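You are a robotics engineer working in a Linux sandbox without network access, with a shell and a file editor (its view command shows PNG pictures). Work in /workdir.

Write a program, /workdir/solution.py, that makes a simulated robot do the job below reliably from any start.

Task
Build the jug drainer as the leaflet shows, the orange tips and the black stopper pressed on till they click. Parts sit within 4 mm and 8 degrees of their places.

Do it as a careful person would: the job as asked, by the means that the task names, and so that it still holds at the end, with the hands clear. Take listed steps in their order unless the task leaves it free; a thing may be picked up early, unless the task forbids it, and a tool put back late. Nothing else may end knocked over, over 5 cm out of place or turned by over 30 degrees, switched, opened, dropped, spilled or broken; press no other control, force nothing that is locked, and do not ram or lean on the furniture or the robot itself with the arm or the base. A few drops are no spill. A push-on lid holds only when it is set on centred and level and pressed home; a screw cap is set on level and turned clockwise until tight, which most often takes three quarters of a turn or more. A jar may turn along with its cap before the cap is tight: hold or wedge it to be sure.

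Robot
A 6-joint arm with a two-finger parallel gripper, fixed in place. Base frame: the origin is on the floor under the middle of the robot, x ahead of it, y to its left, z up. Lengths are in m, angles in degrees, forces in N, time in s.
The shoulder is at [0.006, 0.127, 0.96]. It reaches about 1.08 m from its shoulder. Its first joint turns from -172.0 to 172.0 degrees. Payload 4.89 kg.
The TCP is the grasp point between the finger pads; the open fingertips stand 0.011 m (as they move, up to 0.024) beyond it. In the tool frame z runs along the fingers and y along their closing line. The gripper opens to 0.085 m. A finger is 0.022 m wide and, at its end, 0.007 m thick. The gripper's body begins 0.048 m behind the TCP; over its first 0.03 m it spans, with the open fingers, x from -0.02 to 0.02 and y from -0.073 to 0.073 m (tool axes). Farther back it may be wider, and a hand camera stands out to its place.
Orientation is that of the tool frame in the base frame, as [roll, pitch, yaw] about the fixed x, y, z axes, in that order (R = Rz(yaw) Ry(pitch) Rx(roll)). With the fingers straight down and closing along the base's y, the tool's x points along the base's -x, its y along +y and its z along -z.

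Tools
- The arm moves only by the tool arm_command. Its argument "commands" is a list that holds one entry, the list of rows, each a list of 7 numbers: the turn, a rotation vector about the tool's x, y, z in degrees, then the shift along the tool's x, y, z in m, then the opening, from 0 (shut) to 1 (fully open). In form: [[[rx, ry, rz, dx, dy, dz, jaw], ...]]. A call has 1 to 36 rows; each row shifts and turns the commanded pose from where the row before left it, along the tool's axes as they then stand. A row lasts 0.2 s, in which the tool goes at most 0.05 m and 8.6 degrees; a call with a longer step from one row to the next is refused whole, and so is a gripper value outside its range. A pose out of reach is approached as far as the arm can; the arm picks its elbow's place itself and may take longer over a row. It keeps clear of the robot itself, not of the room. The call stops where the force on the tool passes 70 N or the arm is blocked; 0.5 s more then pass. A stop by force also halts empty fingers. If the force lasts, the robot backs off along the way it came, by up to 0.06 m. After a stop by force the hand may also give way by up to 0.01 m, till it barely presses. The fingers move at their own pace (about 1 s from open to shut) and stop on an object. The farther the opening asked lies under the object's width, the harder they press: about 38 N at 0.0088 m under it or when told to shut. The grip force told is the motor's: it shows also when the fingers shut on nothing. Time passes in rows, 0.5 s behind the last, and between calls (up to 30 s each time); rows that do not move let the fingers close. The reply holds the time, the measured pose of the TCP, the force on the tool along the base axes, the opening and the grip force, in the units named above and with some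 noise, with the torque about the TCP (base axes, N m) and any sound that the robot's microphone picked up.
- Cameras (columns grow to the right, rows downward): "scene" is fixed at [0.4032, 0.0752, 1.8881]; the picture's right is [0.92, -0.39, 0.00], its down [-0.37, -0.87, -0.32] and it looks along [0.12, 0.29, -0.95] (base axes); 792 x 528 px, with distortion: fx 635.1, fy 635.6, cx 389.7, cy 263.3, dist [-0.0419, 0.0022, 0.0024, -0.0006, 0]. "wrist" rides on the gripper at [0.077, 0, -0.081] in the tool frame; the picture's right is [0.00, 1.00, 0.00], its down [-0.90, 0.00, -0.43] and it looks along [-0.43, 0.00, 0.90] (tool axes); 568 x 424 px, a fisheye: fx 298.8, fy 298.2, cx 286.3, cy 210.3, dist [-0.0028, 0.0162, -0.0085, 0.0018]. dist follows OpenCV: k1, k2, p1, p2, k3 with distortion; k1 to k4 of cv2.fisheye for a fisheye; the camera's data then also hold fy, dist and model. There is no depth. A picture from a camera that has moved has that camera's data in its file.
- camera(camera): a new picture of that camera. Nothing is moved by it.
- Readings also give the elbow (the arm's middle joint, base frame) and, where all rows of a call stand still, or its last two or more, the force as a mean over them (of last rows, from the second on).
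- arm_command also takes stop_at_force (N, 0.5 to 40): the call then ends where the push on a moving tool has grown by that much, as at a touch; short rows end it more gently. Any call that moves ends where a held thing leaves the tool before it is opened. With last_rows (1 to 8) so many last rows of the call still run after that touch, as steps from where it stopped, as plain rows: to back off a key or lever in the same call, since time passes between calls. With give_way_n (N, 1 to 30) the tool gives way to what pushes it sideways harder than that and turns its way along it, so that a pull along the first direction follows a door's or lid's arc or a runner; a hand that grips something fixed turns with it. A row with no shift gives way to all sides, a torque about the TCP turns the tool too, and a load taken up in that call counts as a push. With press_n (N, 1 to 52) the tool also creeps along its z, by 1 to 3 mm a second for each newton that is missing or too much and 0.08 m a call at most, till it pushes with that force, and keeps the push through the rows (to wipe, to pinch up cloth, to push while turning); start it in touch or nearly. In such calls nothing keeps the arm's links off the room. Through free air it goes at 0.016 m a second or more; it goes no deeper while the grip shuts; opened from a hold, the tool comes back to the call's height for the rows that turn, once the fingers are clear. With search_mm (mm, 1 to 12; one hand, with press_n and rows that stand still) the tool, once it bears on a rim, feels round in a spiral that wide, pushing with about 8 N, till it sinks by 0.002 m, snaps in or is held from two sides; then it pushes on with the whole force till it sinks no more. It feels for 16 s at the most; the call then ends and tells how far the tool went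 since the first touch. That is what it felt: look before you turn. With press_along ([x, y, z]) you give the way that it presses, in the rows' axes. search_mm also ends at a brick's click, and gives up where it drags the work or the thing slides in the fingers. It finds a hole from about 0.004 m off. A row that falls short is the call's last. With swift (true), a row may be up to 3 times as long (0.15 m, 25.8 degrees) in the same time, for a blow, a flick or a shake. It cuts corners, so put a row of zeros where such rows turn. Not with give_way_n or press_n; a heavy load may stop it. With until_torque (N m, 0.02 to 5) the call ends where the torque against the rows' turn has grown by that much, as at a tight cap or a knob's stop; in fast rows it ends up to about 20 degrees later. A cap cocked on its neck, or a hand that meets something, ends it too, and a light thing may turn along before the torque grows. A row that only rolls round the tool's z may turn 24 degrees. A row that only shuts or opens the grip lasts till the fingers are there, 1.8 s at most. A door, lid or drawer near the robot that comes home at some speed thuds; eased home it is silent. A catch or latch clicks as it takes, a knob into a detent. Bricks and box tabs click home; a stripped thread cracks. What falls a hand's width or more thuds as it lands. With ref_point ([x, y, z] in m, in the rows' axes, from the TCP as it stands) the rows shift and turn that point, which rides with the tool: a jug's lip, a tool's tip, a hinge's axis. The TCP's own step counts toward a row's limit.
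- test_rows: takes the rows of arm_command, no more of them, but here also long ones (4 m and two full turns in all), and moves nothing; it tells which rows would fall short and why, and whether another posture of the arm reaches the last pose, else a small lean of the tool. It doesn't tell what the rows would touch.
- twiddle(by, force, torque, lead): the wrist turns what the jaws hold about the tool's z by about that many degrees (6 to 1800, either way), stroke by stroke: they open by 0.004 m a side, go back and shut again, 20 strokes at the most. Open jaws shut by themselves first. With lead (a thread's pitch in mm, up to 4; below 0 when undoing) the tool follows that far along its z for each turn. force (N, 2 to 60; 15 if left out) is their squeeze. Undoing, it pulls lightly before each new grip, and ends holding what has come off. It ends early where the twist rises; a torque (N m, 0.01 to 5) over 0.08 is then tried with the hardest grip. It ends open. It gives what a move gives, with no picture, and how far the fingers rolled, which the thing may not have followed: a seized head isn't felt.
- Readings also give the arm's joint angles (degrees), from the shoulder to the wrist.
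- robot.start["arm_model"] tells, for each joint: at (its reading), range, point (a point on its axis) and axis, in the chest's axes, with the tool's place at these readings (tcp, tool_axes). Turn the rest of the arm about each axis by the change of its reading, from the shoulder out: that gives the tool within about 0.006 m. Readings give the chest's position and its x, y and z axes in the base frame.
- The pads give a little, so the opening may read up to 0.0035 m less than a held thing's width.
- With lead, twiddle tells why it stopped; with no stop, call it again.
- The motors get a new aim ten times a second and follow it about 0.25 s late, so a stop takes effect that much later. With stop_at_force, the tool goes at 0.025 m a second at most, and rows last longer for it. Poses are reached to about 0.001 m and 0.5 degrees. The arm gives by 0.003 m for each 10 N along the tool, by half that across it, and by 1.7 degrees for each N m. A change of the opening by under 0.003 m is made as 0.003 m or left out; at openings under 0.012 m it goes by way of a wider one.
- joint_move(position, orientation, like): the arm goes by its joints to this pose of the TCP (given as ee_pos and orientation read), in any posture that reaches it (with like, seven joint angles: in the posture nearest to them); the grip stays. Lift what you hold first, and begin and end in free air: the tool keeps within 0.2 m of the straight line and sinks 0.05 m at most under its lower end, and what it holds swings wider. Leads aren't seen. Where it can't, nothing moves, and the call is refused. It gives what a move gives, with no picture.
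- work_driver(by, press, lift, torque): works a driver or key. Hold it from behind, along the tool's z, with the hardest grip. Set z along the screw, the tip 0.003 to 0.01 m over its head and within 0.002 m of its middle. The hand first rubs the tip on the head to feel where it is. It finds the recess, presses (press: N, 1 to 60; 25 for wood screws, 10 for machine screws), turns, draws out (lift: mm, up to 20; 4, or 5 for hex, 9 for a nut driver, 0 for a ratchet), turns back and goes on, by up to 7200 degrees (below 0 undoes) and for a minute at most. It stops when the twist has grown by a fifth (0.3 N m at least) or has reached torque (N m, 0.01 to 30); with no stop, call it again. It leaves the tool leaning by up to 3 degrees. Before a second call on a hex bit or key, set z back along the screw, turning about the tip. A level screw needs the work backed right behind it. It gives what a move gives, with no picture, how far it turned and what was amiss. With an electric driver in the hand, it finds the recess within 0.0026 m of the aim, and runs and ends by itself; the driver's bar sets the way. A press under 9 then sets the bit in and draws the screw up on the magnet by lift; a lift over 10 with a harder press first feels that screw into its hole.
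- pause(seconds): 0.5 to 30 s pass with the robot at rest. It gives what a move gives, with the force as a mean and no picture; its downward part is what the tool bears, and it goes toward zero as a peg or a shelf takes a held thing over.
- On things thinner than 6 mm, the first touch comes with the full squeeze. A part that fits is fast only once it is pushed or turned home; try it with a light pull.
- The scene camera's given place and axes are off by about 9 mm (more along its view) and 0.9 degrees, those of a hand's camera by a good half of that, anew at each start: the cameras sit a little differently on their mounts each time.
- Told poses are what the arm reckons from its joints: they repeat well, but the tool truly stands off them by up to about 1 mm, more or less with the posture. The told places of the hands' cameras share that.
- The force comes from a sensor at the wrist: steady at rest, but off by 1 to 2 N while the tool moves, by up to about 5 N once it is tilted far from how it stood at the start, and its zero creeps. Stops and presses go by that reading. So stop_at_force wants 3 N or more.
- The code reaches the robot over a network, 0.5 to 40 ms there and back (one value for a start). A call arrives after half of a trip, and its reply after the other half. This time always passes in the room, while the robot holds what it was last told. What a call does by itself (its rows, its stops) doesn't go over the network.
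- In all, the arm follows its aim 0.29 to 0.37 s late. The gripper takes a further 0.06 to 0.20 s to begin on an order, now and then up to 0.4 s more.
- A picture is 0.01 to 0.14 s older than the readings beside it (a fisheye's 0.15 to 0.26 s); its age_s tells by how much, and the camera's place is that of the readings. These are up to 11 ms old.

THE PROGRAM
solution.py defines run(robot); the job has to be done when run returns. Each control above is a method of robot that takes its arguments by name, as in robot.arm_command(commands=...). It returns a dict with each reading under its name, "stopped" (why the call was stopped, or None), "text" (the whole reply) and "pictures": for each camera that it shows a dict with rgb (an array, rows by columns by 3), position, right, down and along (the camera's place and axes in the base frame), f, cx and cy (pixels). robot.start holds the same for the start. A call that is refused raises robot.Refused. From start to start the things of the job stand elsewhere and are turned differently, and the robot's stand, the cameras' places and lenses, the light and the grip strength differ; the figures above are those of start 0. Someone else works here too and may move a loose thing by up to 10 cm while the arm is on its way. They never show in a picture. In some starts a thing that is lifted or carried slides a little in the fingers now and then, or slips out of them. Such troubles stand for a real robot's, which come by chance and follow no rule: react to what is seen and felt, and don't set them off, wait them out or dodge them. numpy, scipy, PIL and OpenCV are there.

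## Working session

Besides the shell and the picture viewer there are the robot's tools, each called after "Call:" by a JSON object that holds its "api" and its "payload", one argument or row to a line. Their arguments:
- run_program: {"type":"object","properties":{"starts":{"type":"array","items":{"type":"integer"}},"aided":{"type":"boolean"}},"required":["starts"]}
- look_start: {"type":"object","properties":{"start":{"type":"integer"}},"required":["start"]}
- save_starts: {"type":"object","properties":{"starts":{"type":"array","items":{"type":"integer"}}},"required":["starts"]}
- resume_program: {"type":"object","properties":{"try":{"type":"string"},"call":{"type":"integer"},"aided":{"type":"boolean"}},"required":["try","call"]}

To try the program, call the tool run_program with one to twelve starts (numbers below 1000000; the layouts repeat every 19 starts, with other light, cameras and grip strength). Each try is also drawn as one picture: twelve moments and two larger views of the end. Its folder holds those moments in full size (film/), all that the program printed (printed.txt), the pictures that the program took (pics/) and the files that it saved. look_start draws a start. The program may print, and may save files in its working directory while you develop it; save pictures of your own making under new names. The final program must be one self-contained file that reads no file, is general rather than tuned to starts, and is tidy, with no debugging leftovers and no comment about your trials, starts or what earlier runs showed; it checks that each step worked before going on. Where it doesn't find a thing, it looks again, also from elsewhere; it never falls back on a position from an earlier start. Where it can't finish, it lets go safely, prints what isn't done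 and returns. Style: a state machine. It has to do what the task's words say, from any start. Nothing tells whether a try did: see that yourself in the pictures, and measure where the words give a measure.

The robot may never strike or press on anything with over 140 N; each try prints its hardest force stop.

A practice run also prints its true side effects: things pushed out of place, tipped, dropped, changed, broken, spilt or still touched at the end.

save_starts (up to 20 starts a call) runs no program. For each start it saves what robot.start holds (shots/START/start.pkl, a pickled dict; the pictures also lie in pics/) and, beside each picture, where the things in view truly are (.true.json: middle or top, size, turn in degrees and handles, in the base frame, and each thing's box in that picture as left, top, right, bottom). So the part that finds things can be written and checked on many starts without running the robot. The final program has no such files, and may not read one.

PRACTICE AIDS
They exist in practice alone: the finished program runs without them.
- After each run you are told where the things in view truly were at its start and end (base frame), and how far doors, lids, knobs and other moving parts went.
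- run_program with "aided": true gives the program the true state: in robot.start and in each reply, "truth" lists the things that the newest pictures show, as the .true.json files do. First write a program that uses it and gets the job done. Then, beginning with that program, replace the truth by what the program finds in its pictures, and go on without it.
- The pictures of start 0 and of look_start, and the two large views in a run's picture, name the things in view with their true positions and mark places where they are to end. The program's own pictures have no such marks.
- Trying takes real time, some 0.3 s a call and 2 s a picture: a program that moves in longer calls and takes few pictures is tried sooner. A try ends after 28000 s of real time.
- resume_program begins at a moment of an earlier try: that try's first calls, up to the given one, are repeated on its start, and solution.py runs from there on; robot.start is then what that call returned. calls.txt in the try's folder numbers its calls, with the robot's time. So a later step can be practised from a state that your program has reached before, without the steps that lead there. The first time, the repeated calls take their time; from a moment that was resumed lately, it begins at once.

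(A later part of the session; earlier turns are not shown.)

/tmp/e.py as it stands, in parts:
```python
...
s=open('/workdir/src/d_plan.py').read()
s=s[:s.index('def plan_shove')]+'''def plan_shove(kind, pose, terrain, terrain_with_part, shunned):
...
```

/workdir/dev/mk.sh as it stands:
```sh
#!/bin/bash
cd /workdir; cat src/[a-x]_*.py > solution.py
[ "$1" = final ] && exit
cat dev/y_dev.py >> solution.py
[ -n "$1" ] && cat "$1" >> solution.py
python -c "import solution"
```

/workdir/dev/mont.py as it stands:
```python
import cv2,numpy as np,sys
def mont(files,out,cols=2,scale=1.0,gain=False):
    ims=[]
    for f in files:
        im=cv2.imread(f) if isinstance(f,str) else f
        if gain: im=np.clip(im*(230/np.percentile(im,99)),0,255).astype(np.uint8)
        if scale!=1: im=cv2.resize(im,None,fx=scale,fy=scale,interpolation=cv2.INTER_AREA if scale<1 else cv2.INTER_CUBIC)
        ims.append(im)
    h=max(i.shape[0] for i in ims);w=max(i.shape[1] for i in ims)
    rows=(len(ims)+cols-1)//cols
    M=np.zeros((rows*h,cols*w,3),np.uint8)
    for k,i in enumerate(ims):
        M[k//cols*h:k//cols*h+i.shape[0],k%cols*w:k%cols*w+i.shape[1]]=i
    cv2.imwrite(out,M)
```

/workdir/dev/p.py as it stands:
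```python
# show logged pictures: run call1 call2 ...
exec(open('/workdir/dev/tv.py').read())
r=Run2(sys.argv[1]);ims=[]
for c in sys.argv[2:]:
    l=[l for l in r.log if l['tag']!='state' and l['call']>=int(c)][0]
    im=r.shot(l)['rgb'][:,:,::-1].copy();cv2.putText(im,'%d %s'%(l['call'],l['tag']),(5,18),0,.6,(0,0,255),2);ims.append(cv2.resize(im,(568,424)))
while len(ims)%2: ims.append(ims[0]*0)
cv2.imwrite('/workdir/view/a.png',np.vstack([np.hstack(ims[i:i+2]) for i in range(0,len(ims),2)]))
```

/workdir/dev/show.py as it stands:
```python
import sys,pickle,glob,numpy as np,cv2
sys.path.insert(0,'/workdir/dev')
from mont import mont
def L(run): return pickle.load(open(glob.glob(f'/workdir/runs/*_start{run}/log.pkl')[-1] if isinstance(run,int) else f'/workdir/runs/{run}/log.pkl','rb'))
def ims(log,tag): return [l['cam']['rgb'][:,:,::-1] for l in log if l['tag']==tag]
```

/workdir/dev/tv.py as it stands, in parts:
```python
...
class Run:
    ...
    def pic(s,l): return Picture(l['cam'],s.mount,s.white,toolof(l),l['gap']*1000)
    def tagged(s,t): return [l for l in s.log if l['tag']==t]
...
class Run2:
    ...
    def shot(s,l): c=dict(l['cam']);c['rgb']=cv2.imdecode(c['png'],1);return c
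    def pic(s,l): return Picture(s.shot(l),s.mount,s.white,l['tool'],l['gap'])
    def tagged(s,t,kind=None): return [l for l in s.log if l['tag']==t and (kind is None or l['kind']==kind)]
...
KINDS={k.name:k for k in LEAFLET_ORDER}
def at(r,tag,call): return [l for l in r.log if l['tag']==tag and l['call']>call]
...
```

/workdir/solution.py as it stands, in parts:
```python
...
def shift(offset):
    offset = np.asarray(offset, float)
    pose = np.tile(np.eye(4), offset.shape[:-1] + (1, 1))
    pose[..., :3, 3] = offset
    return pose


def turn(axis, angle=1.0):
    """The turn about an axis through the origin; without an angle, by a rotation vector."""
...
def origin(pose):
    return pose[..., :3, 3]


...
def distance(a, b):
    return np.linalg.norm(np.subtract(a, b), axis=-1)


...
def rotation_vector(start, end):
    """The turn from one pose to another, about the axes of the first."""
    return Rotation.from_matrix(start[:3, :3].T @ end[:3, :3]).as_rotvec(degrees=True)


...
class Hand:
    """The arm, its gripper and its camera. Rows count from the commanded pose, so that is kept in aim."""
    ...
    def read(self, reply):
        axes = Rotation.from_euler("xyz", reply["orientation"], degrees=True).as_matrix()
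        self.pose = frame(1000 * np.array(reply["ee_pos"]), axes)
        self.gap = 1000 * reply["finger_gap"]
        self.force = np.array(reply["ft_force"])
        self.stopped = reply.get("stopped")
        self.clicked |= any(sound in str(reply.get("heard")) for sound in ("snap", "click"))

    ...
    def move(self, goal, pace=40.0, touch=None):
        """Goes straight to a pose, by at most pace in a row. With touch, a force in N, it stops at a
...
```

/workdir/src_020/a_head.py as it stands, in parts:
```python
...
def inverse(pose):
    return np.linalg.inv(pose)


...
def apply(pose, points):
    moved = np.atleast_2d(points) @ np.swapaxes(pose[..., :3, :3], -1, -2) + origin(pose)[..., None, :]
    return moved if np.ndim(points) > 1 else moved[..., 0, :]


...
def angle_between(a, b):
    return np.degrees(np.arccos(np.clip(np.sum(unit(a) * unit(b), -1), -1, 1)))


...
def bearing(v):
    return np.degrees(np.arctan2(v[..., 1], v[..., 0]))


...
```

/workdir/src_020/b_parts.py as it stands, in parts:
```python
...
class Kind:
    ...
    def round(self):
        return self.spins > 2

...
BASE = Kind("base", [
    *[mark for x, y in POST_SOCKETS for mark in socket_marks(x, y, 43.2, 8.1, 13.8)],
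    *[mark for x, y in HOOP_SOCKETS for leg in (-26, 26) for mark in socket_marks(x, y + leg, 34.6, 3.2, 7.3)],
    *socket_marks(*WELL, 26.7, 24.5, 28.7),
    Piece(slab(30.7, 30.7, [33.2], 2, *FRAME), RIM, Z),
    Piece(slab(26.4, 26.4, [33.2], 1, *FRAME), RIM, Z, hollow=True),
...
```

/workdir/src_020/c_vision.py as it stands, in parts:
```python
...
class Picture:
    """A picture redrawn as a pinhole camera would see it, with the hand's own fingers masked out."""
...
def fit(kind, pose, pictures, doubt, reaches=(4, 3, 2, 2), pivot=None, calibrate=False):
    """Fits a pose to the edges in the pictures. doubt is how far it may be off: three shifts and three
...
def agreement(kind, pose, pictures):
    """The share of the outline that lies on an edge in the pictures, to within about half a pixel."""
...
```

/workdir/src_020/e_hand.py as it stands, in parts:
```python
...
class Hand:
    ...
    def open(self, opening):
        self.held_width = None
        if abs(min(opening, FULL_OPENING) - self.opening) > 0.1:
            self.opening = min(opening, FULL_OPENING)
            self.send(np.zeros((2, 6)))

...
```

View /workdir/view/a.png

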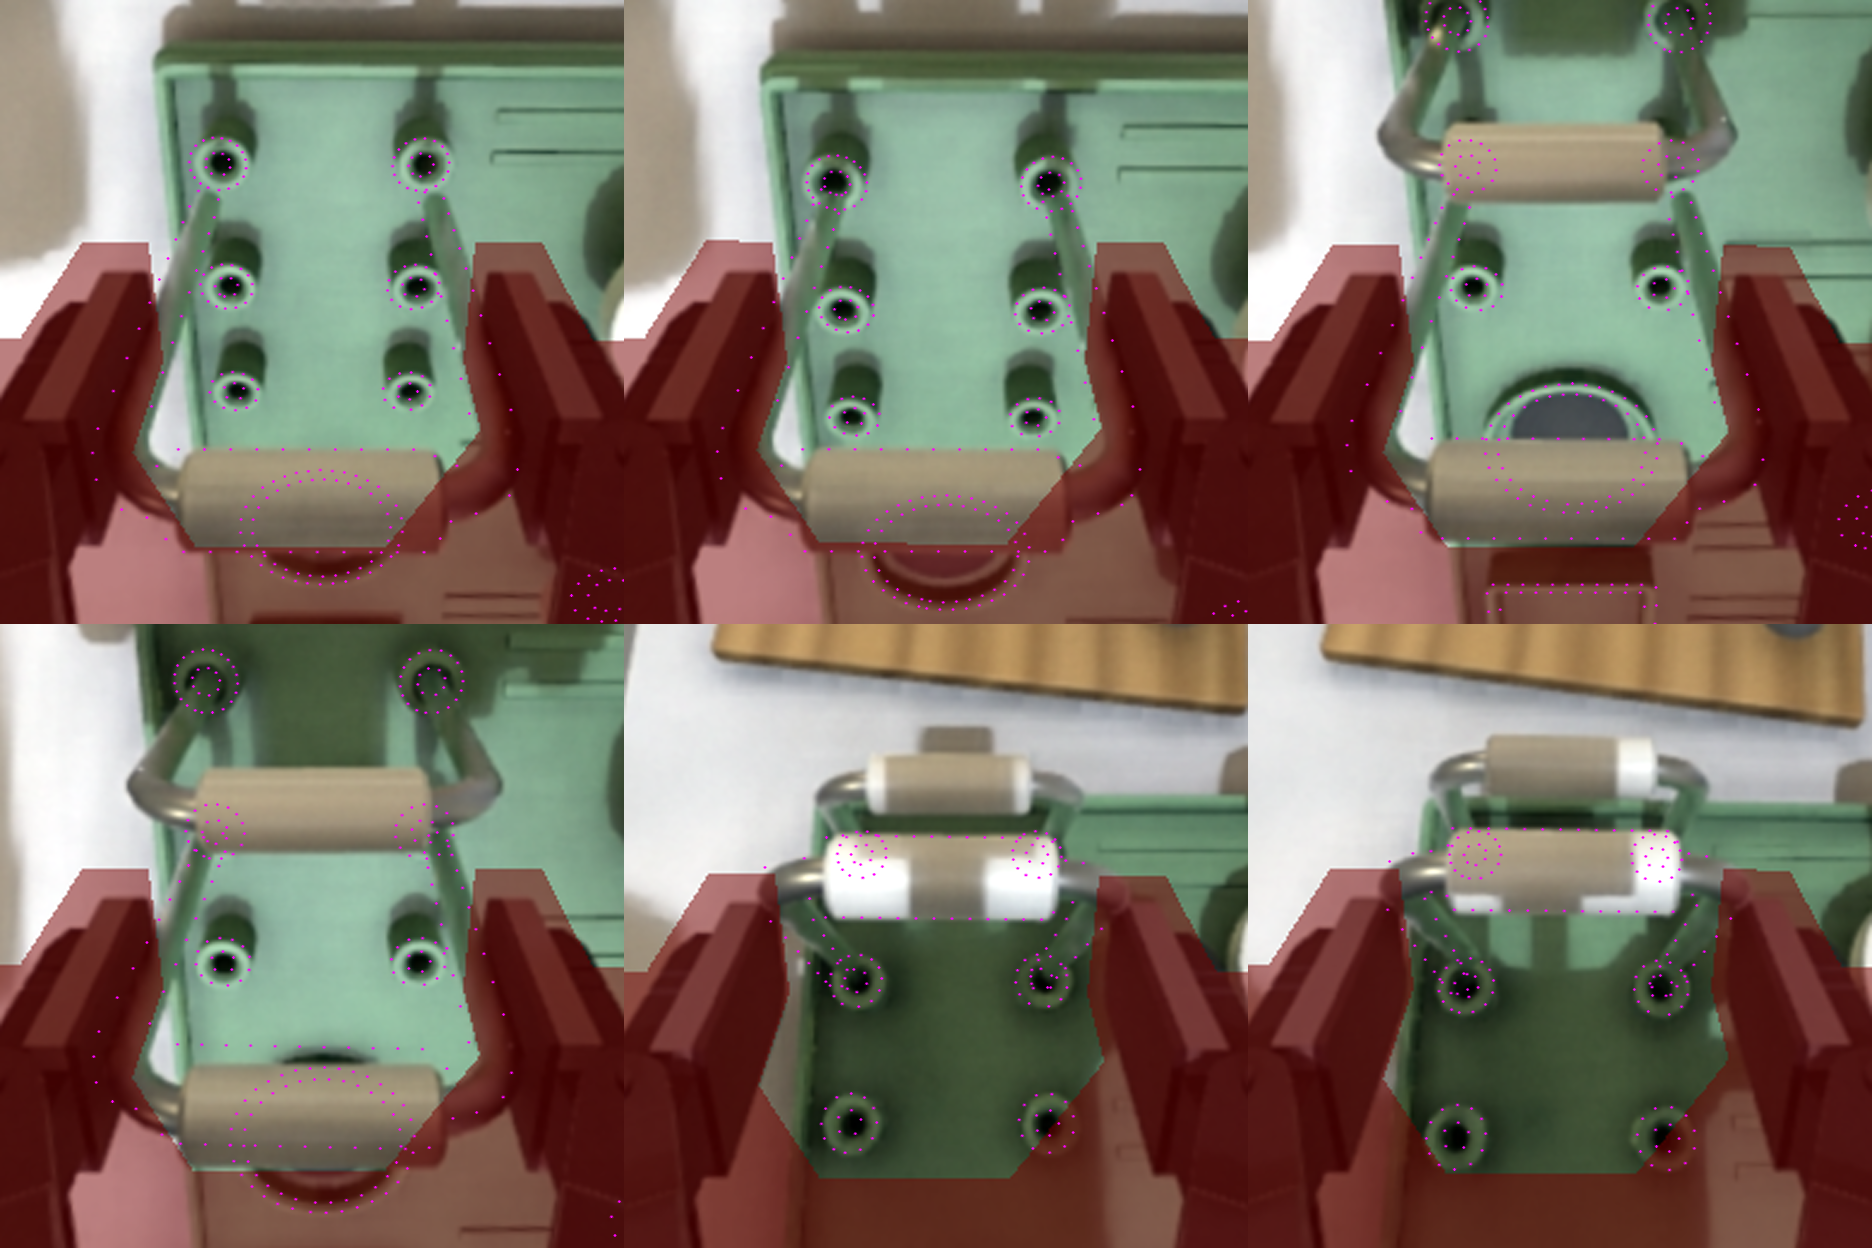

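```bash
cd /workdir && export OMP_NUM_THREADS=1 OPENBLAS_NUM_THREADS=1 && cat src/[a-x]_*.py > solution.py && cat >> solution.py <<'E'

def run(robot):
    np.set_printoptions(precision=2,suppress=True)
    h=Hand(robot);home=h.pose
    def series(name,goal):
        out=[origin(h.pose)-origin(goal)];rot=[distance(rotation_vector(goal,h.pose),0)]
        for _ in range(4):
            h.read(robot.pause(seconds=0.5));out.append(origin(h.pose)-origin(goal));rot.append(distance(rotation_vector(goal,h.pose),0))
        print(name,*[o-out[-1] for o in out[:-1]],'end',out[-1],np.array(rot))
    g=shift([0,0,100])@home;h.move(g);series('up',g)
    g=shift([90,-80,0])@g;h.move(g);series('side',g)
    g=g@turn(X,25);h.move(g);series('turn',g)
    g=shift([0,0,-60])@g;h.move(g,22,touch=12);series('guarded',g)
    g=shift([2,2,-10])@g;h.move(g,10);series('small',g)
    g=shift([-150,150,30])@g@turn(X,-25)@turn(Z,80);h.move(g);series('big',g)
E
python -c "import solution"
```

```text
(no output)
```

Call:
{"api": "run_program", "payload": {
  "starts": [48,51,53],
  "aided": true
}}

```text
start 48: the program ran to its end; ended at 38 s after 30 calls; force stops 0; side effects: none; picture: runs/021_start48/film.png
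truly, at the start (base frame, m): jug drainer base middle [0.531, 0.38, 0.732], turned -43.0 degrees; jug post middle [0.262, 0.724, 0.794], turned -130.0 degrees; splash collar middle [0.217, 0.67, 0.724], turned -130.0 degrees; lid hoop middle [0.735, 0.085, 0.764], turned 135.0 degrees; jug post middle [0.328, 0.669, 0.794], turned -130.0 degrees; splash collar middle [0.283, 0.615, 0.724], turned -130.0 degrees; lid hoop middle [0.693, 0.127, 0.764], turned 135.0 degrees; jug post middle [0.394, 0.614, 0.794], turned -130.0 degrees; splash collar middle [0.349, 0.56, 0.724], turned -130.0 degrees; lid hoop middle [0.651, 0.17, 0.764], turned 135.0 degrees; drain disc middle [0.763, 0.046, 0.732], turned -37.0 degrees; spoon holder middle [0.734, 0.236, 0.754], turned 45.0 degrees; holder divider middle [0.798, 0.172, 0.764], turned 135.0 degrees; post tip middle [0.17, 0.614, 0.73], turned -130.0 degrees; post tip middle [0.236, 0.558, 0.73], turned -130.0 degrees; post tip middle [0.302, 0.503, 0.73], turned -130.0 degrees
truly, at the end (base frame, m): jug drainer base middle [0.531, 0.38, 0.732], turned -43.0 degrees; jug post middle [0.262, 0.724, 0.794], turned -130.0 degrees; splash collar middle [0.217, 0.67, 0.724], turned -130.0 degrees; lid hoop middle [0.735, 0.085, 0.764], turned 135.0 degrees; jug post middle [0.328, 0.669, 0.794], turned -130.0 degrees; splash collar middle [0.283, 0.615, 0.724], turned -130.0 degrees; lid hoop middle [0.693, 0.127, 0.764], turned 135.0 degrees; jug post middle [0.394, 0.614, 0.794], turned -130.0 degrees; splash collar middle [0.349, 0.56, 0.724], turned -130.0 degrees; lid hoop middle [0.651, 0.17, 0.764], turned 135.0 degrees; drain disc middle [0.763, 0.046, 0.732], turned -37.0 degrees; spoon holder middle [0.734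, 0.236, 0.754], turned 45.0 degrees; holder divider middle [0.798, 0.172, 0.764], turned 135.0 degrees; post tip middle [0.17, 0.614, 0.73], turned -130.0 degrees; post tip middle [0.236, 0.558, 0.73], turned -130.0 degrees; post tip middle [0.302, 0.503, 0.73], turned -130.0 degrees
up [-0.1  0.1  0. ] [0. 0. 0.] [0.  0.1 0. ] [0.  0.1 0. ] end [-0.2 -0.2  0.4] [0. 0. 0. 0. 0.]
side [0.1 0.  0. ] [0.  0.1 0. ] [0. 0. 0.] [0. 0. 0.] end [-0.3 -0.5  0.1] [0. 0. 0. 0. 0.]
turn [0. 0. 0.] [0. 0. 0.] [0. 0. 0.] [0. 0. 0.] end [-0.1 -0.4  0. ] [0.22 0.22 0.22 0.22 0.22]
guarded [ 0.   0.  -0.1] [0.  0.  0.1] [0. 0. 0.] [0. 0. 0.] end [ 0.1 -0.2  0.1] [0.22 0.22 0.22 0.22 0.22]
small [0.1 0.1 0. ] [0. 0. 0.] [0. 0. 0.] [0. 0. 0.] end [-0.6  0.5  0.3] [0.22 0.22 0.22 0.22 0.22]
big [0. 0. 0.] [0. 0. 0.] [0. 0. 0.] [0. 0. 0.] end [-0.2 -0.3 -0.2] [0.25 0.25 0.25 0.25 0.25]

start 51: the program ran to its end; ended at 39 s after 30 calls; force stops 0; side effects: none; picture: runs/021_start51/film.png
truly, at the start (base frame, m): jug drainer base middle [0.502, 0.431, 0.732], turned -45.0 degrees; jug post middle [0.228, 0.775, 0.794], turned -142.0 degrees; splash collar middle [0.173, 0.732, 0.724], turned -142.0 degrees; lid hoop middle [0.7, 0.12, 0.764], turned 135.0 degrees; jug post middle [0.281, 0.708, 0.794], turned -142.0 degrees; splash collar middle [0.226, 0.664, 0.724], turned -142.0 degrees; lid hoop middle [0.658, 0.163, 0.764], turned 135.0 degrees; jug post middle [0.335, 0.64, 0.794], turned -142.0 degrees; splash collar middle [0.28, 0.597, 0.724], turned -142.0 degrees; lid hoop middle [0.615, 0.205, 0.764], turned 135.0 degrees; drain disc middle [0.717, -0.012, 0.723], turned -107.0 degrees; spoon holder middle [0.699, 0.272, 0.754], turned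 45.0 degrees; holder divider middle [0.763, 0.208, 0.764], turned 135.0 degrees; post tip middle [0.115, 0.686, 0.73], turned -142.0 degrees; post tip middle [0.168, 0.619, 0.73], turned -142.0 degrees; post tip middle [0.222, 0.551, 0.73], turned -142.0 degrees
truly, at the end (base frame, m): jug drainer base middle [0.502, 0.431, 0.732], turned -45.0 degrees; jug post middle [0.228, 0.775, 0.794], turned -142.0 degrees; splash collar middle [0.173, 0.732, 0.724], turned -142.0 degrees; lid hoop middle [0.7, 0.12, 0.764], turned 135.0 degrees; jug post middle [0.281, 0.708, 0.794], turned -142.0 degrees; splash collar middle [0.226, 0.664, 0.724], turned -142.0 degrees; lid hoop middle [0.658, 0.163, 0.764], turned 135.0 degrees; jug post middle [0.335, 0.64, 0.794], turned -142.0 degrees; splash collar middle [0.28, 0.597, 0.724], turned -142.0 degrees; lid hoop middle [0.615, 0.205, 0.764], turned 135.0 degrees; drain disc middle [0.717, -0.012, 0.723], turned -107.0 degrees; spoon holder middle [0.699, 0.272, 0.754], turned 45.0 degrees; holder divider middle [0.763, 0.208, 0.764], turned 135.0 degrees; post tip middle [0.115, 0.686, 0.73], turned -142.0 degrees; post tip middle [0.168, 0.619, 0.73], turned -142.0 degrees; post tip middle [0.222, 0.551, 0.73], turned -142.0 degrees
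up [0.  0.1 0.1] [0. 0. 0.] [0. 0. 0.] [0. 0. 0.] end [-0.2  0.  -0.6] [0. 0. 0. 0. 0.]
side [-0.2  0.   0.1] [0. 0. 0.] [-0.1  0.   0. ] [-0.1  0.   0. ] end [-0.4 -0.3 -0.4] [0. 0. 0. 0. 0.]
turn [0.1 0.1 0. ] [0. 0. 0.] [0. 0. 0.] [0. 0. 0.] end [ 0.6 -0.4 -0.1] [0.24 0.24 0.24 0.24 0.24]
guarded [0.1 0.  0. ] [0. 0. 0.] [0. 0. 0.] [0. 0. 0.] end [-0.3  0.  -0.3] [0.24 0.24 0.24 0.24 0.24]
small [ 0.   0.1 -0.1] [0. 0. 0.] [0. 0. 0.] [0.  0.1 0. ] end [ 0.1 -0.6  0.3] [0.24 0.24 0.24 0.24 0.24]
big [0.  0.  0.1] [0. 0. 0.] [0. 0. 0.] [0. 0. 0.] end [-0.9  0.2 -0.3] [0.14 0.18 0.18 0.18 0.18]

start 53: the program ran to its end; ended at 39 s after 30 calls; force stops 0; side effects: none; picture: runs/021_start53/film.png
truly, at the start (base frame, m): jug drainer base middle [0.335, 0.478, 0.732], turned -40.0 degrees; jug post middle [0.072, 0.868, 0.794], turned -134.0 degrees; splash collar middle [0.023, 0.818, 0.724], turned -134.0 degrees; lid hoop middle [0.559, 0.191, 0.764], turned 135.0 degrees; jug post middle [0.134, 0.808, 0.794], turned -134.0 degrees; splash collar middle [0.085, 0.758, 0.724], turned -134.0 degrees; lid hoop middle [0.516, 0.233, 0.764], turned 135.0 degrees; jug post middle [0.195, 0.747, 0.794], turned -134.0 degrees; splash collar middle [0.146, 0.697, 0.724], turned -134.0 degrees; lid hoop middle [0.474, 0.276, 0.764], turned 135.0 degrees; drain disc middle [0.627, 0.196, 0.732], turned -51.0 degrees; spoon holder middle [0.557, 0.342, 0.754], turned 45.0 degrees; holder divider middle [0.621, 0.278, 0.764], turned 135.0 degrees; post tip middle [-0.028, 0.765, 0.73], turned -134.0 degrees; post tip middle [0.033, 0.705, 0.73], turned -134.0 degrees; post tip middle [0.094, 0.645, 0.73], turned -134.0 degrees
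truly, at the end (base frame, m): jug drainer base middle [0.335, 0.478, 0.732], turned -40.0 degrees; jug post middle [0.072, 0.868, 0.794], turned -134.0 degrees; splash collar middle [0.023, 0.818, 0.724], turned -134.0 degrees; lid hoop middle [0.559, 0.191, 0.764], turned 135.0 degrees; jug post middle [0.134, 0.808, 0.794], turned -134.0 degrees; splash collar middle [0.085, 0.758, 0.724], turned -134.0 degrees; lid hoop middle [0.516, 0.233, 0.764], turned 135.0 degrees; jug post middle [0.195, 0.747, 0.794], turned -134.0 degrees; splash collar middle [0.146, 0.697, 0.724], turned -134.0 degrees; lid hoop middle [0.474, 0.276, 0.764], turned 135.0 degrees; drain disc middle [0.627, 0.196, 0.732], turned -51.0 degrees; spoon holder middle [0.557, 0.342, 0.754], turned 45.0 degrees; holder divider middle [0.621, 0.278, 0.764], turned 135.0 degrees; post tip middle [-0.028, 0.765, 0.73], turned -134.0 degrees; post tip middle [0.033, 0.705, 0.73], turned -134.0 degrees; post tip middle [0.094, 0.645, 0.73], turned -134.0 degrees
up [ 0.  -0.1  0.1] [0. 0. 0.] [0. 0. 0.] [0. 0. 0.] end [ 0.   0.3 -0. ] [0. 0. 0. 0. 0.]
side [ 0.1 -0.1 -0.1] [ 0.   0.  -0.1] [ 0.   0.  -0.1] [ 0.   0.  -0.1] end [-0.1 -0.2 -0.2] [0.1 0.1 0.1 0.1 0.1]
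turn [-0.1  0.   0. ] [0. 0. 0.] [0. 0. 0.] [0. 0. 0.] end [ 0.1  0.1 -0. ] [0.1 0.1 0.1 0.1 0.1]
guarded [ 0.   0.  -0.2] [0. 0. 0.] [0. 0. 0.] [0. 0. 0.] end [0.2 0.2 0. ] [0.1 0.1 0.1 0.1 0.1]
small [ 0.1  0.  -0.1] [0. 0. 0.] [0. 0. 0.] [0. 0. 0.] end [ 0.  -0.3  0.3] [0.1 0.1 0.1 0.1 0.1]
big [-0.1  0.  -0.1] [0. 0. 0.] [0. 0. 0.] [0. 0. 0.] end [ 0.1  0.4 -0.6] [0.35 0.35 0.35 0.35 0.35]
```

```bash
cd /workdir && export OMP_NUM_THREADS=1 OPENBLAS_NUM_THREADS=1 && dev/mk.sh && cat dev/t15.py && cat > dev/t.py <<'E'
exec(open('/workdir/dev/tv.py').read())
for name in sys.argv[1:]:
    r=Run2(name);ls=r.tagged('calibrate')[:4];ps=[r.pic(l) for l in ls]
    t=[t for t in ls[0]['truth'] if t['name'].endswith('base')][0]
    print(name,'mount',origin(r.mount),rotation_vector(np.eye(4),r.mount),'base',origin(r.base),bearing(r.base[:3,0]).round(1),'true',t['centre'],t['yaw'],'agree',[round(agreement(BASE,r.base,[p]),2) for p in ps],'ages',[l['cam']['age_s'] for l in ls])
    for l in ls+r.tagged('survey')[2:7]:
        p=r.pic(l);T=fit(BASE,r.base,[p],[3,3,3,.01,.01,1],(6,4,3,2,2));print('   ',l['tag'],origin(inverse(r.base)@T),rotation_vector(r.base,T)[2].round(2),'%.2f -> %.2f'%(agreement(BASE,r.base,[p]),agreement(BASE,T,[p])))
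E
python dev/t.py 020_start48 020_start51 020_start47
```

```text
exec(open('/workdir/dev/tv.py').read())
def calib(name,show=False):
    r=Run2(name);s=[l for l in r.log if l['tag']=='state' and l['name']=='calibrate'][0];ls=at(r,'calibrate',0)[:4]
    b=Builder.__new__(Builder);b.hand=Hand.__new__(Hand);upgrade(b,s['snap'])
    ps=[Picture(r.shot(l),np.eye(4),r.white,l['tool'],l['gap']) for l in ls];it=iter(ps);b.look_at=lambda *a,**k:next(it)
    t=[t for l in ls for t in l['truth'] if 'base' in t['name']][0];c=np.array(t['centre'])*1000*(1,1,0)+710*Z
    e0=origin(b.base)-c;t0=time.time();n=b.calibrate().__name__
    print(name,n,'before',e0.round(1),'after',(origin(b.base)-c).round(1),'mount',origin(b.hand.mount).round(1),rotation_vector(np.eye(4),b.hand.mount).round(1),'m %.2f a %.2f'%(match(BASE,b.base[None],ps,1.5)[0],agreement(BASE,b.base,ps)),'T %.2f'%agreement(TRAY,b.base,ps),'%.0fs'%(time.time()-t0),flush=True)
    if show: mont([draw(p,[(BASE,b.base),(TRAY,b.base)],0,1) [40:440,120:720] for p in ps],'/workdir/view/a.png',2)
if __name__=='__main__':
  for n in sys.argv[1:]: calib(n,len(sys.argv)==2)
020_start48 mount [ 0.44  0.14 -2.62] [-0.02 -0.64  0.93] base [530.65 379.29 710.83] -43.9 true [0.531, 0.38, 0.732] -43.0 agree [np.float64(0.59), np.float64(0.57), np.float64(0.58), np.float64(0.54)] ages [0.236, 0.241, 0.259, 0.23]
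    calibrate [-0.16  0.01 -0.02] -0.02 0.59 -> 0.60
    calibrate [ 0.05  0.07 -0.2 ] 0.02 0.57 -> 0.57
    calibrate [ 0.09 -0.02  0.11] -0.0 0.58 -> 0.58
    calibrate [ 0.09 -0.07  0.08] 0.04 0.54 -> 0.54
    survey [ 0.96 -3.55  0.29] -0.03 0.15 -> 0.54
    survey [ 0.68 -1.92  0.22] 0.01 0.25 -> 0.59
    survey [ 0.98 -0.1   0.32] -0.0 0.47 -> 0.60
    survey [1.2 1.6 0.3] 0.02 0.29 -> 0.61
    survey [1.56 2.84 0.09] -0.01 0.17 -> 0.57
020_start51 mount [ 3.25  5.56 -1.91] [-0.33  0.3  -0.27] base [501.42 431.06 711.31] -45.0 true [0.502, 0.431, 0.732] -45.0 agree [np.float64(0.65), np.float64(0.64), np.float64(0.65), np.float64(0.68)] ages [0.223, 0.225, 0.226, 0.218]
    calibrate [-0.04 -0.07  0.12] -0.03 0.65 -> 0.66
    calibrate [ 0.    0.13 -0.23] 0.02 0.64 -> 0.65
    calibrate [-0.01 -0.04  0.  ] -0.01 0.65 -> 0.65
    calibrate [0.09 0.   0.06] 0.02 0.68 -> 0.68
    survey [ 0.71 -0.01  1.03] 0.01 0.34 -> 0.62
    survey [0.53 0.13 0.84] -0.01 0.51 -> 0.63
    survey [0.26 0.43 0.39] 0.03 0.57 -> 0.67
    survey [ 0.04  0.41 -0.43] -0.01 0.61 -> 0.66
    survey [ 0.23  0.42 -1.14] 0.02 0.46 -> 0.62
020_start47 mount [ 3.12  0.19 -1.67] [ 0.06 -0.05 -0.29] base [502.12 572.49 711.46] -44.6 true [0.502, 0.573, 0.732] -45.0 agree [np.float64(0.63), np.float64(0.64), np.float64(0.64), np.float64(0.63)] ages [0.203, 0.218, 0.212, 0.207]
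    calibrate [ 0.16 -0.03 -0.03] 0.01 0.63 -> 0.64
    calibrate [-0.    0.02  0.17] -0.02 0.64 -> 0.65
    calibrate [-0.2  -0.03  0.05] 0.01 0.64 -> 0.65
    calibrate [ 0.05  0.05 -0.16] 0.01 0.63 -> 0.63
    survey [-0.05  1.59  0.51] -0.01 0.32 -> 0.63
    survey [0.3  1.01 0.26] 0.01 0.44 -> 0.63
    survey [ 0.23 -0.11  0.39] 0.03 0.67 -> 0.69
    survey [ 0.48 -0.42 -0.48] -0.01 0.53 -> 0.67
    survey [ 0.19 -1.49 -1.08] 0.01 0.31 -> 0.65
```

```bash
cd /workdir && export OMP_NUM_THREADS=1 OPENBLAS_NUM_THREADS=1 && cat > dev/t25.py <<'E'
# recalibrate with survey pictures too; compare
exec(open('/workdir/dev/tv.py').read())
import os
def recal(r,sel=slice(2,7)):
    ps=[r.pic(l) for l in r.tagged('calibrate')[:4]+r.tagged('survey')[sel]]
    base=fit(BASE,r.base,ps,[5,5,5,.01,.01,1],(8,6,4,3,2,2,2),calibrate=True)
    return base,inverse(ps[0].told)@ps[0].camera,ps
if __name__=='__main__':
  names=[os.path.basename(os.path.dirname(f)) for f in sorted(glob.glob('/workdir/runs/0[12]*/log.pkl')) if f.split('/')[3][:3]>='014']
  out={}
  for name in names[int(sys.argv[1])::2]:
    try: r=Run2(name)
    except Exception: continue
    base,mount,ps=recal(r);d=inverse(r.mount)@mount;out[name]=(base,mount)
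    res=[origin(inverse(base)@fit(BASE,base,[p],[3,3,3,.01,.01,1],(4,3,2,2))) for p in ps]
    tcp=apply(inverse(r.pic(r.tagged('survey')[0]).told)@r.tagged('survey')[0]['tool'],np.array([[0,0,0],[0,0,60]]))
    print(name[:3],name[9:],'dmount',origin(d).round(1),rotation_vector(np.eye(4),d),'at tcp',(apply(mount@inverse(r.mount),tcp)-tcp).round(1).ravel(),'dbase',origin(inverse(r.base)@base).round(1),'z %.1f'%origin(base)[2],'res',np.abs(res).max(0).round(1),'a %.2f'%agreement(BASE,base,ps),flush=True)
  pickle.dump(out,open('/tmp/recal%s.pkl'%sys.argv[1],'wb'))
E
(python dev/t25.py 0 > /tmp/a.txt 2>&1 & python dev/t25.py 1 > /tmp/b.txt 2>&1; wait; sort /tmp/a.txt /tmp/b.txt)
```

```text
014 1 dmount [-0.8 -0.6 -0.1] [-0.14  0.07  0.47] at tcp [-0.9 -0.4 -0.2 -0.7 -0.2 -0.1] dbase [ 0.1  0.  -0. ] z 710.5 res [0.5 0.2 0.7] a 0.65
014 11 dmount [-0.8 -0.2 -0.1] [-0.06  0.18  0.04] at tcp [-0.5 -0.1 -0.2 -0.3 -0.1 -0.1] dbase [-0.  -0.  -0.1] z 710.7 res [0.5 0.2 0.7] a 0.59
014 2 dmount [-0.6 -1.1  0.2] [-0.25  0.07  0.33] at tcp [-0.7 -0.6  0.1 -0.5 -0.4  0.2] dbase [ 0.   0.1 -0.5] z 710.5 res [0.6 0.4 0.7] a 0.57
014 4 dmount [-0.7 -0.3  0. ] [-0.07  0.15  0.14] at tcp [-0.5 -0.2 -0.  -0.3 -0.1  0. ] dbase [ 0.1  0.  -0. ] z 710.4 res [0.7 0.4 1. ] a 0.61
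014 7 dmount [-0.5  0.  -0.1] [-0.    0.05  0.35] at tcp [-0.6 -0.  -0.1 -0.4  0.  -0.1] dbase [ 0.1 -0.  -0. ] z 710.5 res [1.  0.4 1.1] a 0.61
014 8 dmount [-0.4 -0.4 -0.2] [-0.11  0.11 -0.1 ] at tcp [-0.1 -0.2 -0.2 -0.  -0.1 -0.2] dbase [-0.  -0.  -0.1] z 711.5 res [0.8 0.2 0.6] a 0.59
015 20 dmount [-1.8 -7.  -3.3] [-1.55  0.69 -0.3 ] at tcp [-0.3 -4.1 -4.2  0.2 -2.6 -3.5] dbase [-4.2 -1.2 13.4] z 710.3 res [0.7 0.3 0.8] a 0.60
015 21 dmount [-1.  -1.1 -0. ] [-0.25  0.16  0.39] at tcp [-1.  -0.6 -0.1 -0.7 -0.4 -0. ] dbase [ 0.1  0.  -0.3] z 711.4 res [0.7 0.4 0.8] a 0.61
015 23 dmount [-0.5  0.   0.4] [ 0.05 -0.09  0.72] at tcp [-1.   0.   0.5 -0.7 -0.   0.4] dbase [ 0.3 -0.1  0.1] z 710.7 res [0.6 0.2 0.6] a 0.64
015 24 dmount [-0.7 -0.9 -0.1] [-0.21  0.2  -0.1 ] at tcp [-0.3 -0.5 -0.3 -0.1 -0.3 -0.2] dbase [ 0. -0.  0.] z 710.7 res [0.9 0.5 0.9] a 0.60
015 25 dmount [-0.8 -0.3  0. ] [-0.07  0.16  0.16] at tcp [-0.6 -0.2 -0.  -0.4 -0.1  0. ] dbase [ 0.1 -0.  -0.1] z 711.1 res [0.7 0.3 0.8] a 0.64
015 26 dmount [-0.1  0.3  0.2] [ 0.08 -0.21  0.89] at tcp [-1.   0.2  0.2 -0.7  0.1  0.2] dbase [0.3 0.1 0. ] z 710.3 res [0.5 0.4 0.7] a 0.58
015 27 dmount [-0.6 -0.1  0.2] [-0.01  0.1   0.26] at tcp [-0.6 -0.1  0.2 -0.4 -0.1  0.2] dbase [0.1 0.1 0. ] z 710.7 res [0.7 0.4 0.7] a 0.64
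016 28 dmount [-0.6 -0.3  0.2] [-0.04  0.08  0.24] at tcp [-0.6 -0.2  0.2 -0.4 -0.1  0.2] dbase [ 0.1  0.  -0.1] z 710.2 res [0.5 0.2 0.5] a 0.62
016 30 dmount [-1.3  0.  -0.1] [ 0.01  0.37 -0.15] at tcp [-0.5  0.  -0.1 -0.3  0.  -0.1] dbase [-0.  -0.  -0.1] z 711.4 res [0.8 0.4 1. ] a 0.59
016 35 dmount [-0.4 -0.3 -0.1] [-0.07  0.06  0.11] at tcp [-0.3 -0.2 -0.1 -0.2 -0.1 -0.1] dbase [ 0.   0.  -0.1] z 710.7 res [0.5 0.2 0.6] a 0.64
016 38 dmount [-0.2 -0.4 -0.2] [-0.11  0.06  0.04] at tcp [-0.2 -0.3 -0.3 -0.1 -0.2 -0.2] dbase [ 0.  -0.  -0.1] z 710.0 res [0.7 1.3 1.2] a 0.59
017 40 dmount [-0.5 -0.2  0.5] [-0.02  0.01  0.5 ] at tcp [-0.8 -0.1  0.5 -0.6 -0.1  0.5] dbase [ 0.1  0.  -0.1] z 710.5 res [1.  0.3 0.9] a 0.61
017 41 dmount [-0.8 -0.5  0.2] [-0.09  0.12  0.36] at tcp [-0.8 -0.3  0.2 -0.5 -0.2  0.2] dbase [ 0.1 -0.  -0. ] z 710.1 res [1.  0.3 1.4] a 0.56
017 42 dmount [-0.2  0.3  0.3] [0.08 0.   0.24] at tcp [-0.3  0.1  0.4 -0.2  0.1  0.3] dbase [ 0.1  0.  -0. ] z 710.3 res [0.8 0.5 0.9] a 0.61
017 43 dmount [-0.6  0.1  0.3] [0.04 0.03 0.43] at tcp [-0.7  0.1  0.3 -0.5  0.   0.3] dbase [0.2 0.  0. ] z 710.4 res [0.7 0.2 0.8] a 0.65
017 44 dmount [-0.7  0.2  0.2] [0.06 0.09 0.34] at tcp [-0.7  0.1  0.3 -0.5  0.   0.2] dbase [ 0.1 -0.   0.1] z 710.9 res [0.6 0.4 0.8] a 0.61
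017 45 dmount [-0.6  0.4  0.3] [0.1  0.07 0.37] at tcp [-0.8  0.2  0.3 -0.5  0.1  0.3] dbase [0.1 0.  0.1] z 710.4 res [1.  0.2 1. ] a 0.56
017 46 dmount [-0.9 -0.1  0.2] [-0.    0.2   0.05] at tcp [-0.5 -0.1  0.2 -0.3 -0.1  0.2] dbase [ 0.  -0.   0.1] z 710.5 res [0.8 0.2 0.7] a 0.63
020 47 dmount [-0.6  0.1 -0.2] [0.   0.05 0.41] at tcp [-0.8  0.  -0.1 -0.5  0.  -0.1] dbase [ 0.1 -0.  -0. ] z 711.5 res [0.5 0.3 0.7] a 0.63
020 48 dmount [-1.3 -0.3 -0.1] [-0.08  0.48 -0.69] at tcp [ 0.1 -0.2 -0.2  0.2 -0.1 -0.1] dbase [-0.1 -0.  -0. ] z 710.8 res [0.9 0.5 1. ] a 0.57
020 49 dmount [-0.2 -0.   0.1] [-0.02 -0.15  0.71] at tcp [-0.8 -0.1  0.1 -0.6 -0.   0.1] dbase [ 0.3  0.1 -0. ] z 709.6 res [0.5 0.2 0.5] a 0.56
020 50 dmount [-1.2 -0.2 -0.1] [-0.05  0.37 -0.38] at tcp [-0.1 -0.1 -0.1  0.  -0.  -0.1] dbase [-0.1 -0.  -0.1] z 712.4 res [0.5 0.2 0.6] a 0.61
020 51 dmount [-1.2  0.3  0.3] [0.1  0.26 0.07] at tcp [-0.7  0.2  0.4 -0.4  0.1  0.3] dbase [0.  0.1 0. ] z 711.4 res [0.9 0.3 0.9] a 0.62
020 52 dmount [-0.9 -0.1  0.4] [0.   0.15 0.25] at tcp [-0.7 -0.1  0.3 -0.5 -0.1  0.3] dbase [ 0.1  0.  -0.1] z 711.0 res [0.7 0.2 0.5] a 0.64
020 53 dmount [-1.  -0.4  0.1] [-0.08  0.14  0.47] at tcp [-1.1 -0.3  0.1 -0.7 -0.2  0.1] dbase [ 0.   0.1 -0.1] z 710.7 res [0.8 0.3 0.9] a 0.61
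```

```bash
cd /workdir && export OMP_NUM_THREADS=1 OPENBLAS_NUM_THREADS=1 && cat > dev/t26.py <<'E'
# lateral offset of held parts from the fingers' middle, with the old and the new mount
exec(open('/workdir/dev/tv.py').read())
R=pickle.load(open('/tmp/recal%s.pkl'%sys.argv[1],'rb'))
for name,(base,mount) in R.items():
    if name in('015_start20','020_start48'): continue
    r=Run2(name);S=[l for l in r.log if l['tag']=='state'];res={}
    for p,s in zip(S,S[1:]):
        if s['name']!='align' or p['name']!='carry': continue
        l=at(r,'align',s['call'])
        if not l: continue
        l=l[0];k=KINDS[s['snap']['kind']];g=s['snap']['plan']['grip']
        if angle_between(l['tool'][:3,2],-Z)>15: continue
        for j,m in enumerate((r.mount,mount)):
            pic=Picture(r.shot(l),m,r.white,l['tool'],l['gap']);T=l['tool']@inverse(g)
            F=fit(k,T,[pic],[1,1,1,.01,.01,.01],(4,3,2,2),l['tool']);res.setdefault((k.name,j),[]).append(origin(inverse(l['tool'])@F)-origin(inverse(l['tool'])@T))
    print(name[:3],name[9:].ljust(2),' || '.join(' '.join('%s %+.1f'%(n[:3],np.median(res[n,j],0)[1]) for n in('post','collar','orange tip','hoop','stopper','drain disc','spoon holder','divider') if (n,j) in res) for j in(0,1)),flush=True)
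E
(python dev/t26.py 0 > /tmp/a.txt 2>&1 & python dev/t26.py 1 > /tmp/b.txt 2>&1; wait; sort /tmp/a.txt /tmp/b.txt)
```

```text
014 1  pos +0.5 col +1.0 ora +0.2 hoo +0.8 sto +0.6 dra +0.8 spo +0.6 div -0.5 || pos +0.0 col +0.2 ora -0.2 hoo -0.0 sto -0.4 dra +0.0 spo -0.0 div -1.1
014 11 pos +0.3 col +0.3 ora -0.6 hoo +0.5 sto +0.4 dra +0.5 spo +0.2 div -1.3 || pos +0.1 col -0.1 ora -0.1 hoo +0.1 sto -0.3 dra +0.0 spo -0.2 div -1.5
014 2  pos +0.1 col +0.6 ora +0.7 hoo +0.7 sto +1.7 dra +0.2 spo +0.3 div -1.0 || pos -0.1 col -0.0 ora +0.5 hoo +0.1 sto +1.1 dra -0.3 spo -0.2 div -1.4
014 4  col +0.2 ora +0.2 hoo +0.1 sto +1.1 dra -0.2 spo -0.3 div -0.8 || col -0.2 ora +0.9 hoo -0.3 sto +0.7 dra -0.6 spo -0.6 div -1.1
014 7  pos +0.7 col +0.9 ora -0.2 hoo +0.8 sto +1.8 dra +0.7 spo +0.7 div -0.4 || pos +0.4 col +0.4 ora -0.4 hoo +0.2 sto +1.2 dra +0.3 spo +0.2 div -0.8
014 8  pos -0.2 || pos -0.2
015 21 col +0.6 ora +0.4 sto -1.0 spo +0.7 || col -0.3 ora +0.1 sto -0.4 spo +0.1
015 23 col +1.0 ora +1.5 sto +1.4 || col +0.1 ora +1.4 sto +0.6
015 24 pos +0.4 ora +0.5 hoo +0.3 sto +0.8 dra +0.2 spo -0.0 div -0.8 || pos +0.2 ora +0.3 hoo +0.1 sto +0.6 dra -0.0 spo -0.1 div -0.9
015 25 pos +0.5 col +0.4 ora +1.3 hoo +0.6 sto +0.5 dra +0.7 spo +0.7 div -0.8 || pos +0.2 col -0.0 ora +0.9 hoo +0.1 sto -0.1 dra +0.2 spo +0.2 div -1.1
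015 26 pos +0.6 col +0.6 ora -0.5 hoo +1.1 spo +0.5 || pos +0.1 col -0.2 ora +1.0 hoo +0.2 spo -0.3
015 27 pos +0.2 col +0.5 ora +0.5 hoo +0.8 sto +1.1 dra +0.7 spo +0.7 || pos -0.1 col -0.0 ora +0.0 hoo +0.3 sto +0.4 dra +0.1 spo +0.2
016 28 col +0.3 ora +0.6 hoo +0.6 sto +0.3 spo +0.3 div -0.3 || col -0.1 ora +0.2 hoo +0.1 sto +0.1 spo -0.1 div -0.7
016 30 pos +0.0 col -0.1 ora +1.1 hoo +0.1 sto +0.7 dra +0.1 spo +0.0 div -1.9 || pos -0.2 col -0.5 ora +0.7 hoo -0.3 sto +0.2 dra -0.3 spo -0.4 div -2.2
016 35 col +0.1 ora +0.1 hoo -0.0 sto +0.6 dra +0.1 spo +0.1 div -1.5 || col -0.1 ora -0.2 hoo -0.3 sto +0.2 dra -0.2 spo -0.1 div -1.7
016 38 col +0.0 ora +0.5 hoo -0.1 sto +0.9 dra +0.1 spo +0.1 div -1.3 || col -0.1 ora +0.2 hoo -0.2 sto +0.0 dra -0.1 spo +0.1 div -1.4
017 40 pos +0.7 col +0.9 ora -0.2 hoo +0.9 sto +1.1 dra +0.9 spo +0.7 div -0.2 || pos +0.3 col +0.2 ora +0.7 hoo +0.2 sto +0.4 dra +0.3 spo +0.2 div -0.8
017 41 col +0.8 ora +0.2 hoo +0.7 sto +1.6 dra +0.5 spo +0.7 div -1.0 || col +0.1 ora +0.7 hoo -0.1 sto +0.8 dra -0.1 spo +0.2 div -0.5
017 42 pos +0.5 col +0.5 ora +0.1 hoo +0.6 || pos +0.4 col +0.2 ora -0.6 hoo +0.3
017 43 col +1.0 ora +0.7 hoo +0.9 sto +1.0 dra +0.9 spo +0.9 div -1.4 || col +0.3 ora -0.4 hoo +0.3 sto +0.4 dra +0.3 spo +0.4 div -2.0
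017 44 pos +0.4 col +0.7 ora +0.8 || pos -0.0 col +0.1 ora +0.2
017 45 pos +0.2 col +0.2 ora +0.2 hoo +0.3 sto -0.2 || pos -0.3 col -0.5 ora -0.2 hoo -0.4 sto -0.8
017 46 col +0.3 ora -0.6 hoo +0.3 sto +0.3 dra +0.6 spo +0.5 div -0.7 || col -0.1 ora -1.1 hoo -0.1 sto +0.1 dra +0.2 spo +0.1 div -1.0
020 47 col +0.4 ora +0.2 hoo +0.5 sto +0.6 || col -0.3 ora +0.1 hoo -0.1 sto +0.2
020 49 col +1.0 ora -0.0 hoo +0.9 sto +2.0 || col +0.3 ora -0.8 hoo +0.1 sto +1.0
020 50 pos -0.2 col +0.0 ora +0.6 hoo +0.0 sto +0.7 spo +0.0 || pos -0.3 col -0.0 ora +0.5 hoo +0.0 sto +0.7 spo -0.1
020 51 col +0.5 ora +0.9 hoo +0.7 dra +0.4 || col -0.1 ora +0.2 hoo +0.1 dra -0.2
020 52 col +0.8 ora +1.1 hoo +0.5 sto +1.5 dra +0.1 div +0.6 || col +0.2 ora +0.6 hoo -0.0 sto +0.9 dra +0.0 div +0.2
020 53 col +0.7 ora +0.8 hoo +0.8 sto +1.1 dra +0.5 div -0.3 || col -0.2 ora -0.0 hoo -0.2 sto +0.1 dra -0.4 div -1.0
```

```bash
cd /workdir && python dev/v.py 020_start50 925 1110 | cut -c1-600; echo; python dev/v.py 020_start52 710 900 | cut -c1-800
```

```text
divider 0: |LOCAT929 [338.8 34.7 54. ] tilt 3 ERR [4.1 -0.2 2.4]/ 4 |PICK933 c0.4T w 45 lean 3->0 gap 45.4 [0. -0. 89.2] |CARRY940 DROPPED at [337.9 31.1 201.2] EXC Slipped err [834. 275.9 913.6] self.carry_to(shift((self.kind.entry - self.kind.let_go + 20) * Z) @ s |RECOV941 |SEEK944 [381.1 -45.2 11.6] tilt 92 ERR [1.7 -0.9 -4. ]/ 90
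divider 0: |LOCAT952 [380.8 -45.1 17. ] tilt 89 ERR [1.5 -0.7 1.4]/ 90 |PICK958 |SHOVE958 |SEEK958 [378.2 -35.2 15.6] tilt 89 ERR [6.6 8.2 0.1]/ 90
divider 0: |LOCAT965 [378.2 -35.2 15.6] tilt 89 ERR [6.6 8.2 0.1]/ 90 |SEEK971 [386.1 -63. 14.1] tilt 94 ERR [-7.1 -17.2 -1.4]/ 90
divider 0: |LOCAT978 [386.1 -63. 14.1] tilt 94 ERR [-7.1 -17.2 -1.4]/ 90 |SEEK984 [383.2 -42.5 9.2] tilt 93 ERR [5.1 -0.5 -6.3]/ 90
divider 0: |LOCAT991 [383.2 -42.5 9.2] tilt 93 ERR [5.1 -0.5 -6.3]/ 90 |SEEK997 [374.2 -22.9 14.6] tilt 84 ERR [12.3 19.9 -1. ]/ 90
divider 0: |LOCAT1004 [374.2 -22.9 14.6] tilt 84 ERR [12.3 19.9 -1. ]/ 90 |SEEK1010 [374.1 -69.5 61.4] tilt 7 ERR [-20.3 -13.5 45.9]/ 90
divider 0: |LOCAT1017 [374.1 -69.5 61.4] tilt 7 ERR [-20.3 -13.5 45.9]/ 90 |SEEK1021 [380.1 -36.6 28.7] tilt 61 ERR [6.9 5.9 13.1]/ 90
divider 0: |LOCAT1028 [380.1 -36.6 28.7] tilt 61 ERR [6.9 5.9 13.1]/ 90 |SEEK1034 [399.1 -61.2 53.3] tilt 9 ERR [3.4 -25. 37.7]/ 90
divider 0: |LOCAT1041 [399.1 -61.2 53.3] tilt 9 ERR [3.4 -25. 37.7]/ 90 |SEEK1045 [382.5 -69.1 52.6] tilt 16 ERR [-14.1 -19. 37. ]/ 90
divider 0: |LOCAT1052 [382.5 -69.1 52.6] tilt 16 ERR [-14.1 -19. 37. ]/ 90 |SEEK1056 [388.1 -67.4 41.8] tilt 26 ERR [-8.8 -21.7 26.2]/ 90
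divider 0: |LOCAT1063 [384.3 -55.3 19.3] tilt 89 ERR [-3.1 -10.4 3.8]/ 90 |PICK1067 |SHOVE1067
divider 0: |INSPE1073
divider 0: |LOCAT1081 [380.1 -28.5 11. ] tilt 89 ERR [0.6 -1.3 2.4]/ 90 |PICK1087 c13.3F w 45 lean 1->0 gap 58.0 [-21.8 0. 72. ]
divider 0: |INSPE1095
divider 0: |LOCAT1103 [382.4 -30. 11. ] tilt 89 ERR [1.3 -0.9 2.4]/ 90 |PICK1109 |SHOVE1109 |SEEK1109 [377.4 -56.2 48.3] tilt 3 ERR [-20.7 -16.2 39.7]/ 90


hoop 0: |VERIF710 [-158.6 -53.2 65. ] tilt 5 ERR [0.2 0.2 1.1]/ 5 seat 0
divider 0: |LOCAT714 [333.4 49.3 54. ] tilt 3 ERR [2.9 0.2 1.1]/ 4 |PICK720 c0.4T w 45 lean 3->0 gap 44.9 [0. -0. 88.9] |CARRY727 |ALIGN730 > 734 {} {'thud'} [0.6, -0.2, 0.4] z 903.9 DROPPED at [75.9 -54.8 192.8] EXC Slipped err [478.5 361.2 903.9] hand.move(goal @ plan.grip, 10) |RECOV734 |SEEK737 [48.8 -163.8 -1. ] tilt 91 ERR [-0.8 -0. -1.9]/ 90
divider 0: |LOCAT745 [48.9 -163.1 2. ] tilt 89 ERR [-0.3 0.4 1.1]/ 90 |PICK751 > 757 {} {'thud'} [0.4, -0.2, 0.4] z 735.1 c12.3F w 45 lean 3->0 gap 58.0 [-21.8 0. 72. ]
divider 0: |INSPE759
hoop 0: |LOCAT771 [-161.1 -50.3 65.5] tilt 2 ERR [0.6 4.1 1.6]/ 5 |PICK775 c0.3T w 58 lean 2->0 gap 57.6 [0. 0. 63.] |CARRY782 |ALIGN785 slip [0.1 0.3 -2.4] [1.5 -0.3 0. ] goal z 796.5 |INSER787 F z 809.4 |ALIGN789 slip [-0. 0.3 -0.6] [1.5 0.3 0. ] goal z 794.7 |INSER791 F z 809.2 > 793 {P10, S4} {'sank', went: [0.0038, 0.001, -0.016]} [-0.1, -1.0, 2.8] z 793.3 > 795 {P8, } {} [-0.2, -0.1, 7.5] z 792.9 |VERIF798 [-155.1 -53.4 65.5] tilt 0 ERR [-25.6 26.5 1.6]/ 0
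hoop 0: |INSPE804
hoop 0: |LOCAT811 [-168.9 -60.1 27.3] tilt 101 ERR [7.1 -9.9 1.4]/ 122 |PICK815 c5.4T w 58 lean 56->45 gap 58.0 [-7.6 -0.1 79.6] |CARRY822 |ALIGN826 slip [-11.7 0. -11.7] [-0. 0. 0.] goal z 827.3 |INSER828 |ALIGN830 slip [0.1 -0.4 0.1] [-2.1 0.1 2.1] goal z 810.5 |INSER834 |ALIGN836 slip [0.1 -0.4 -0.1] [-2.1 -0.8 2.1] goal z 810.7 |INSER838 |SET_D840 F z 741.7
hoop 0: |INSPE847
hoop 0: |LOCAT855 [-174.5 -59.5 16.6] tilt 108 ERR [4.7 -1.3 -10.3]/ 124 |PICK861 c7.5T w 58 lean 55->53 gap 58.4 [-18.2 0. 76. ] |CARRY868 |ALIGN872 slip [-0.3 0. -0.3] [-0. -0. 0.] goal z 807.5 |INSER874 |ALIGN876 slip [-0.5 0. -0.4] [-0.1 -0.2 0. ] goal z 807.7 |INSER878 |ALIGN880 slip [-0.4 -0.1 -0.5] [-1. -0.8 1.2] goal z 807.6 |INSER884 |SET_D886 F z 736.2
hoop 0: |INSPE893
```

```bash
cd /workdir && export OMP_NUM_THREADS=1 OPENBLAS_NUM_THREADS=1 && python dev/p.py 020_start50 948 951 && cp view/a.png /tmp/a1.png && python dev/p.py 020_start51 713 722 && cp view/a.png /tmp/a2.png && python dev/p.py 020_start52 735 748 && python -c "
import cv2,numpy as np
cv2.imwrite('/workdir/view/a.png',np.vstack([cv2.imread(f) for f in('/tmp/a1.png','/tmp/a2.png','/workdir/view/a.png')]))"
```

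```text
(no output)
```

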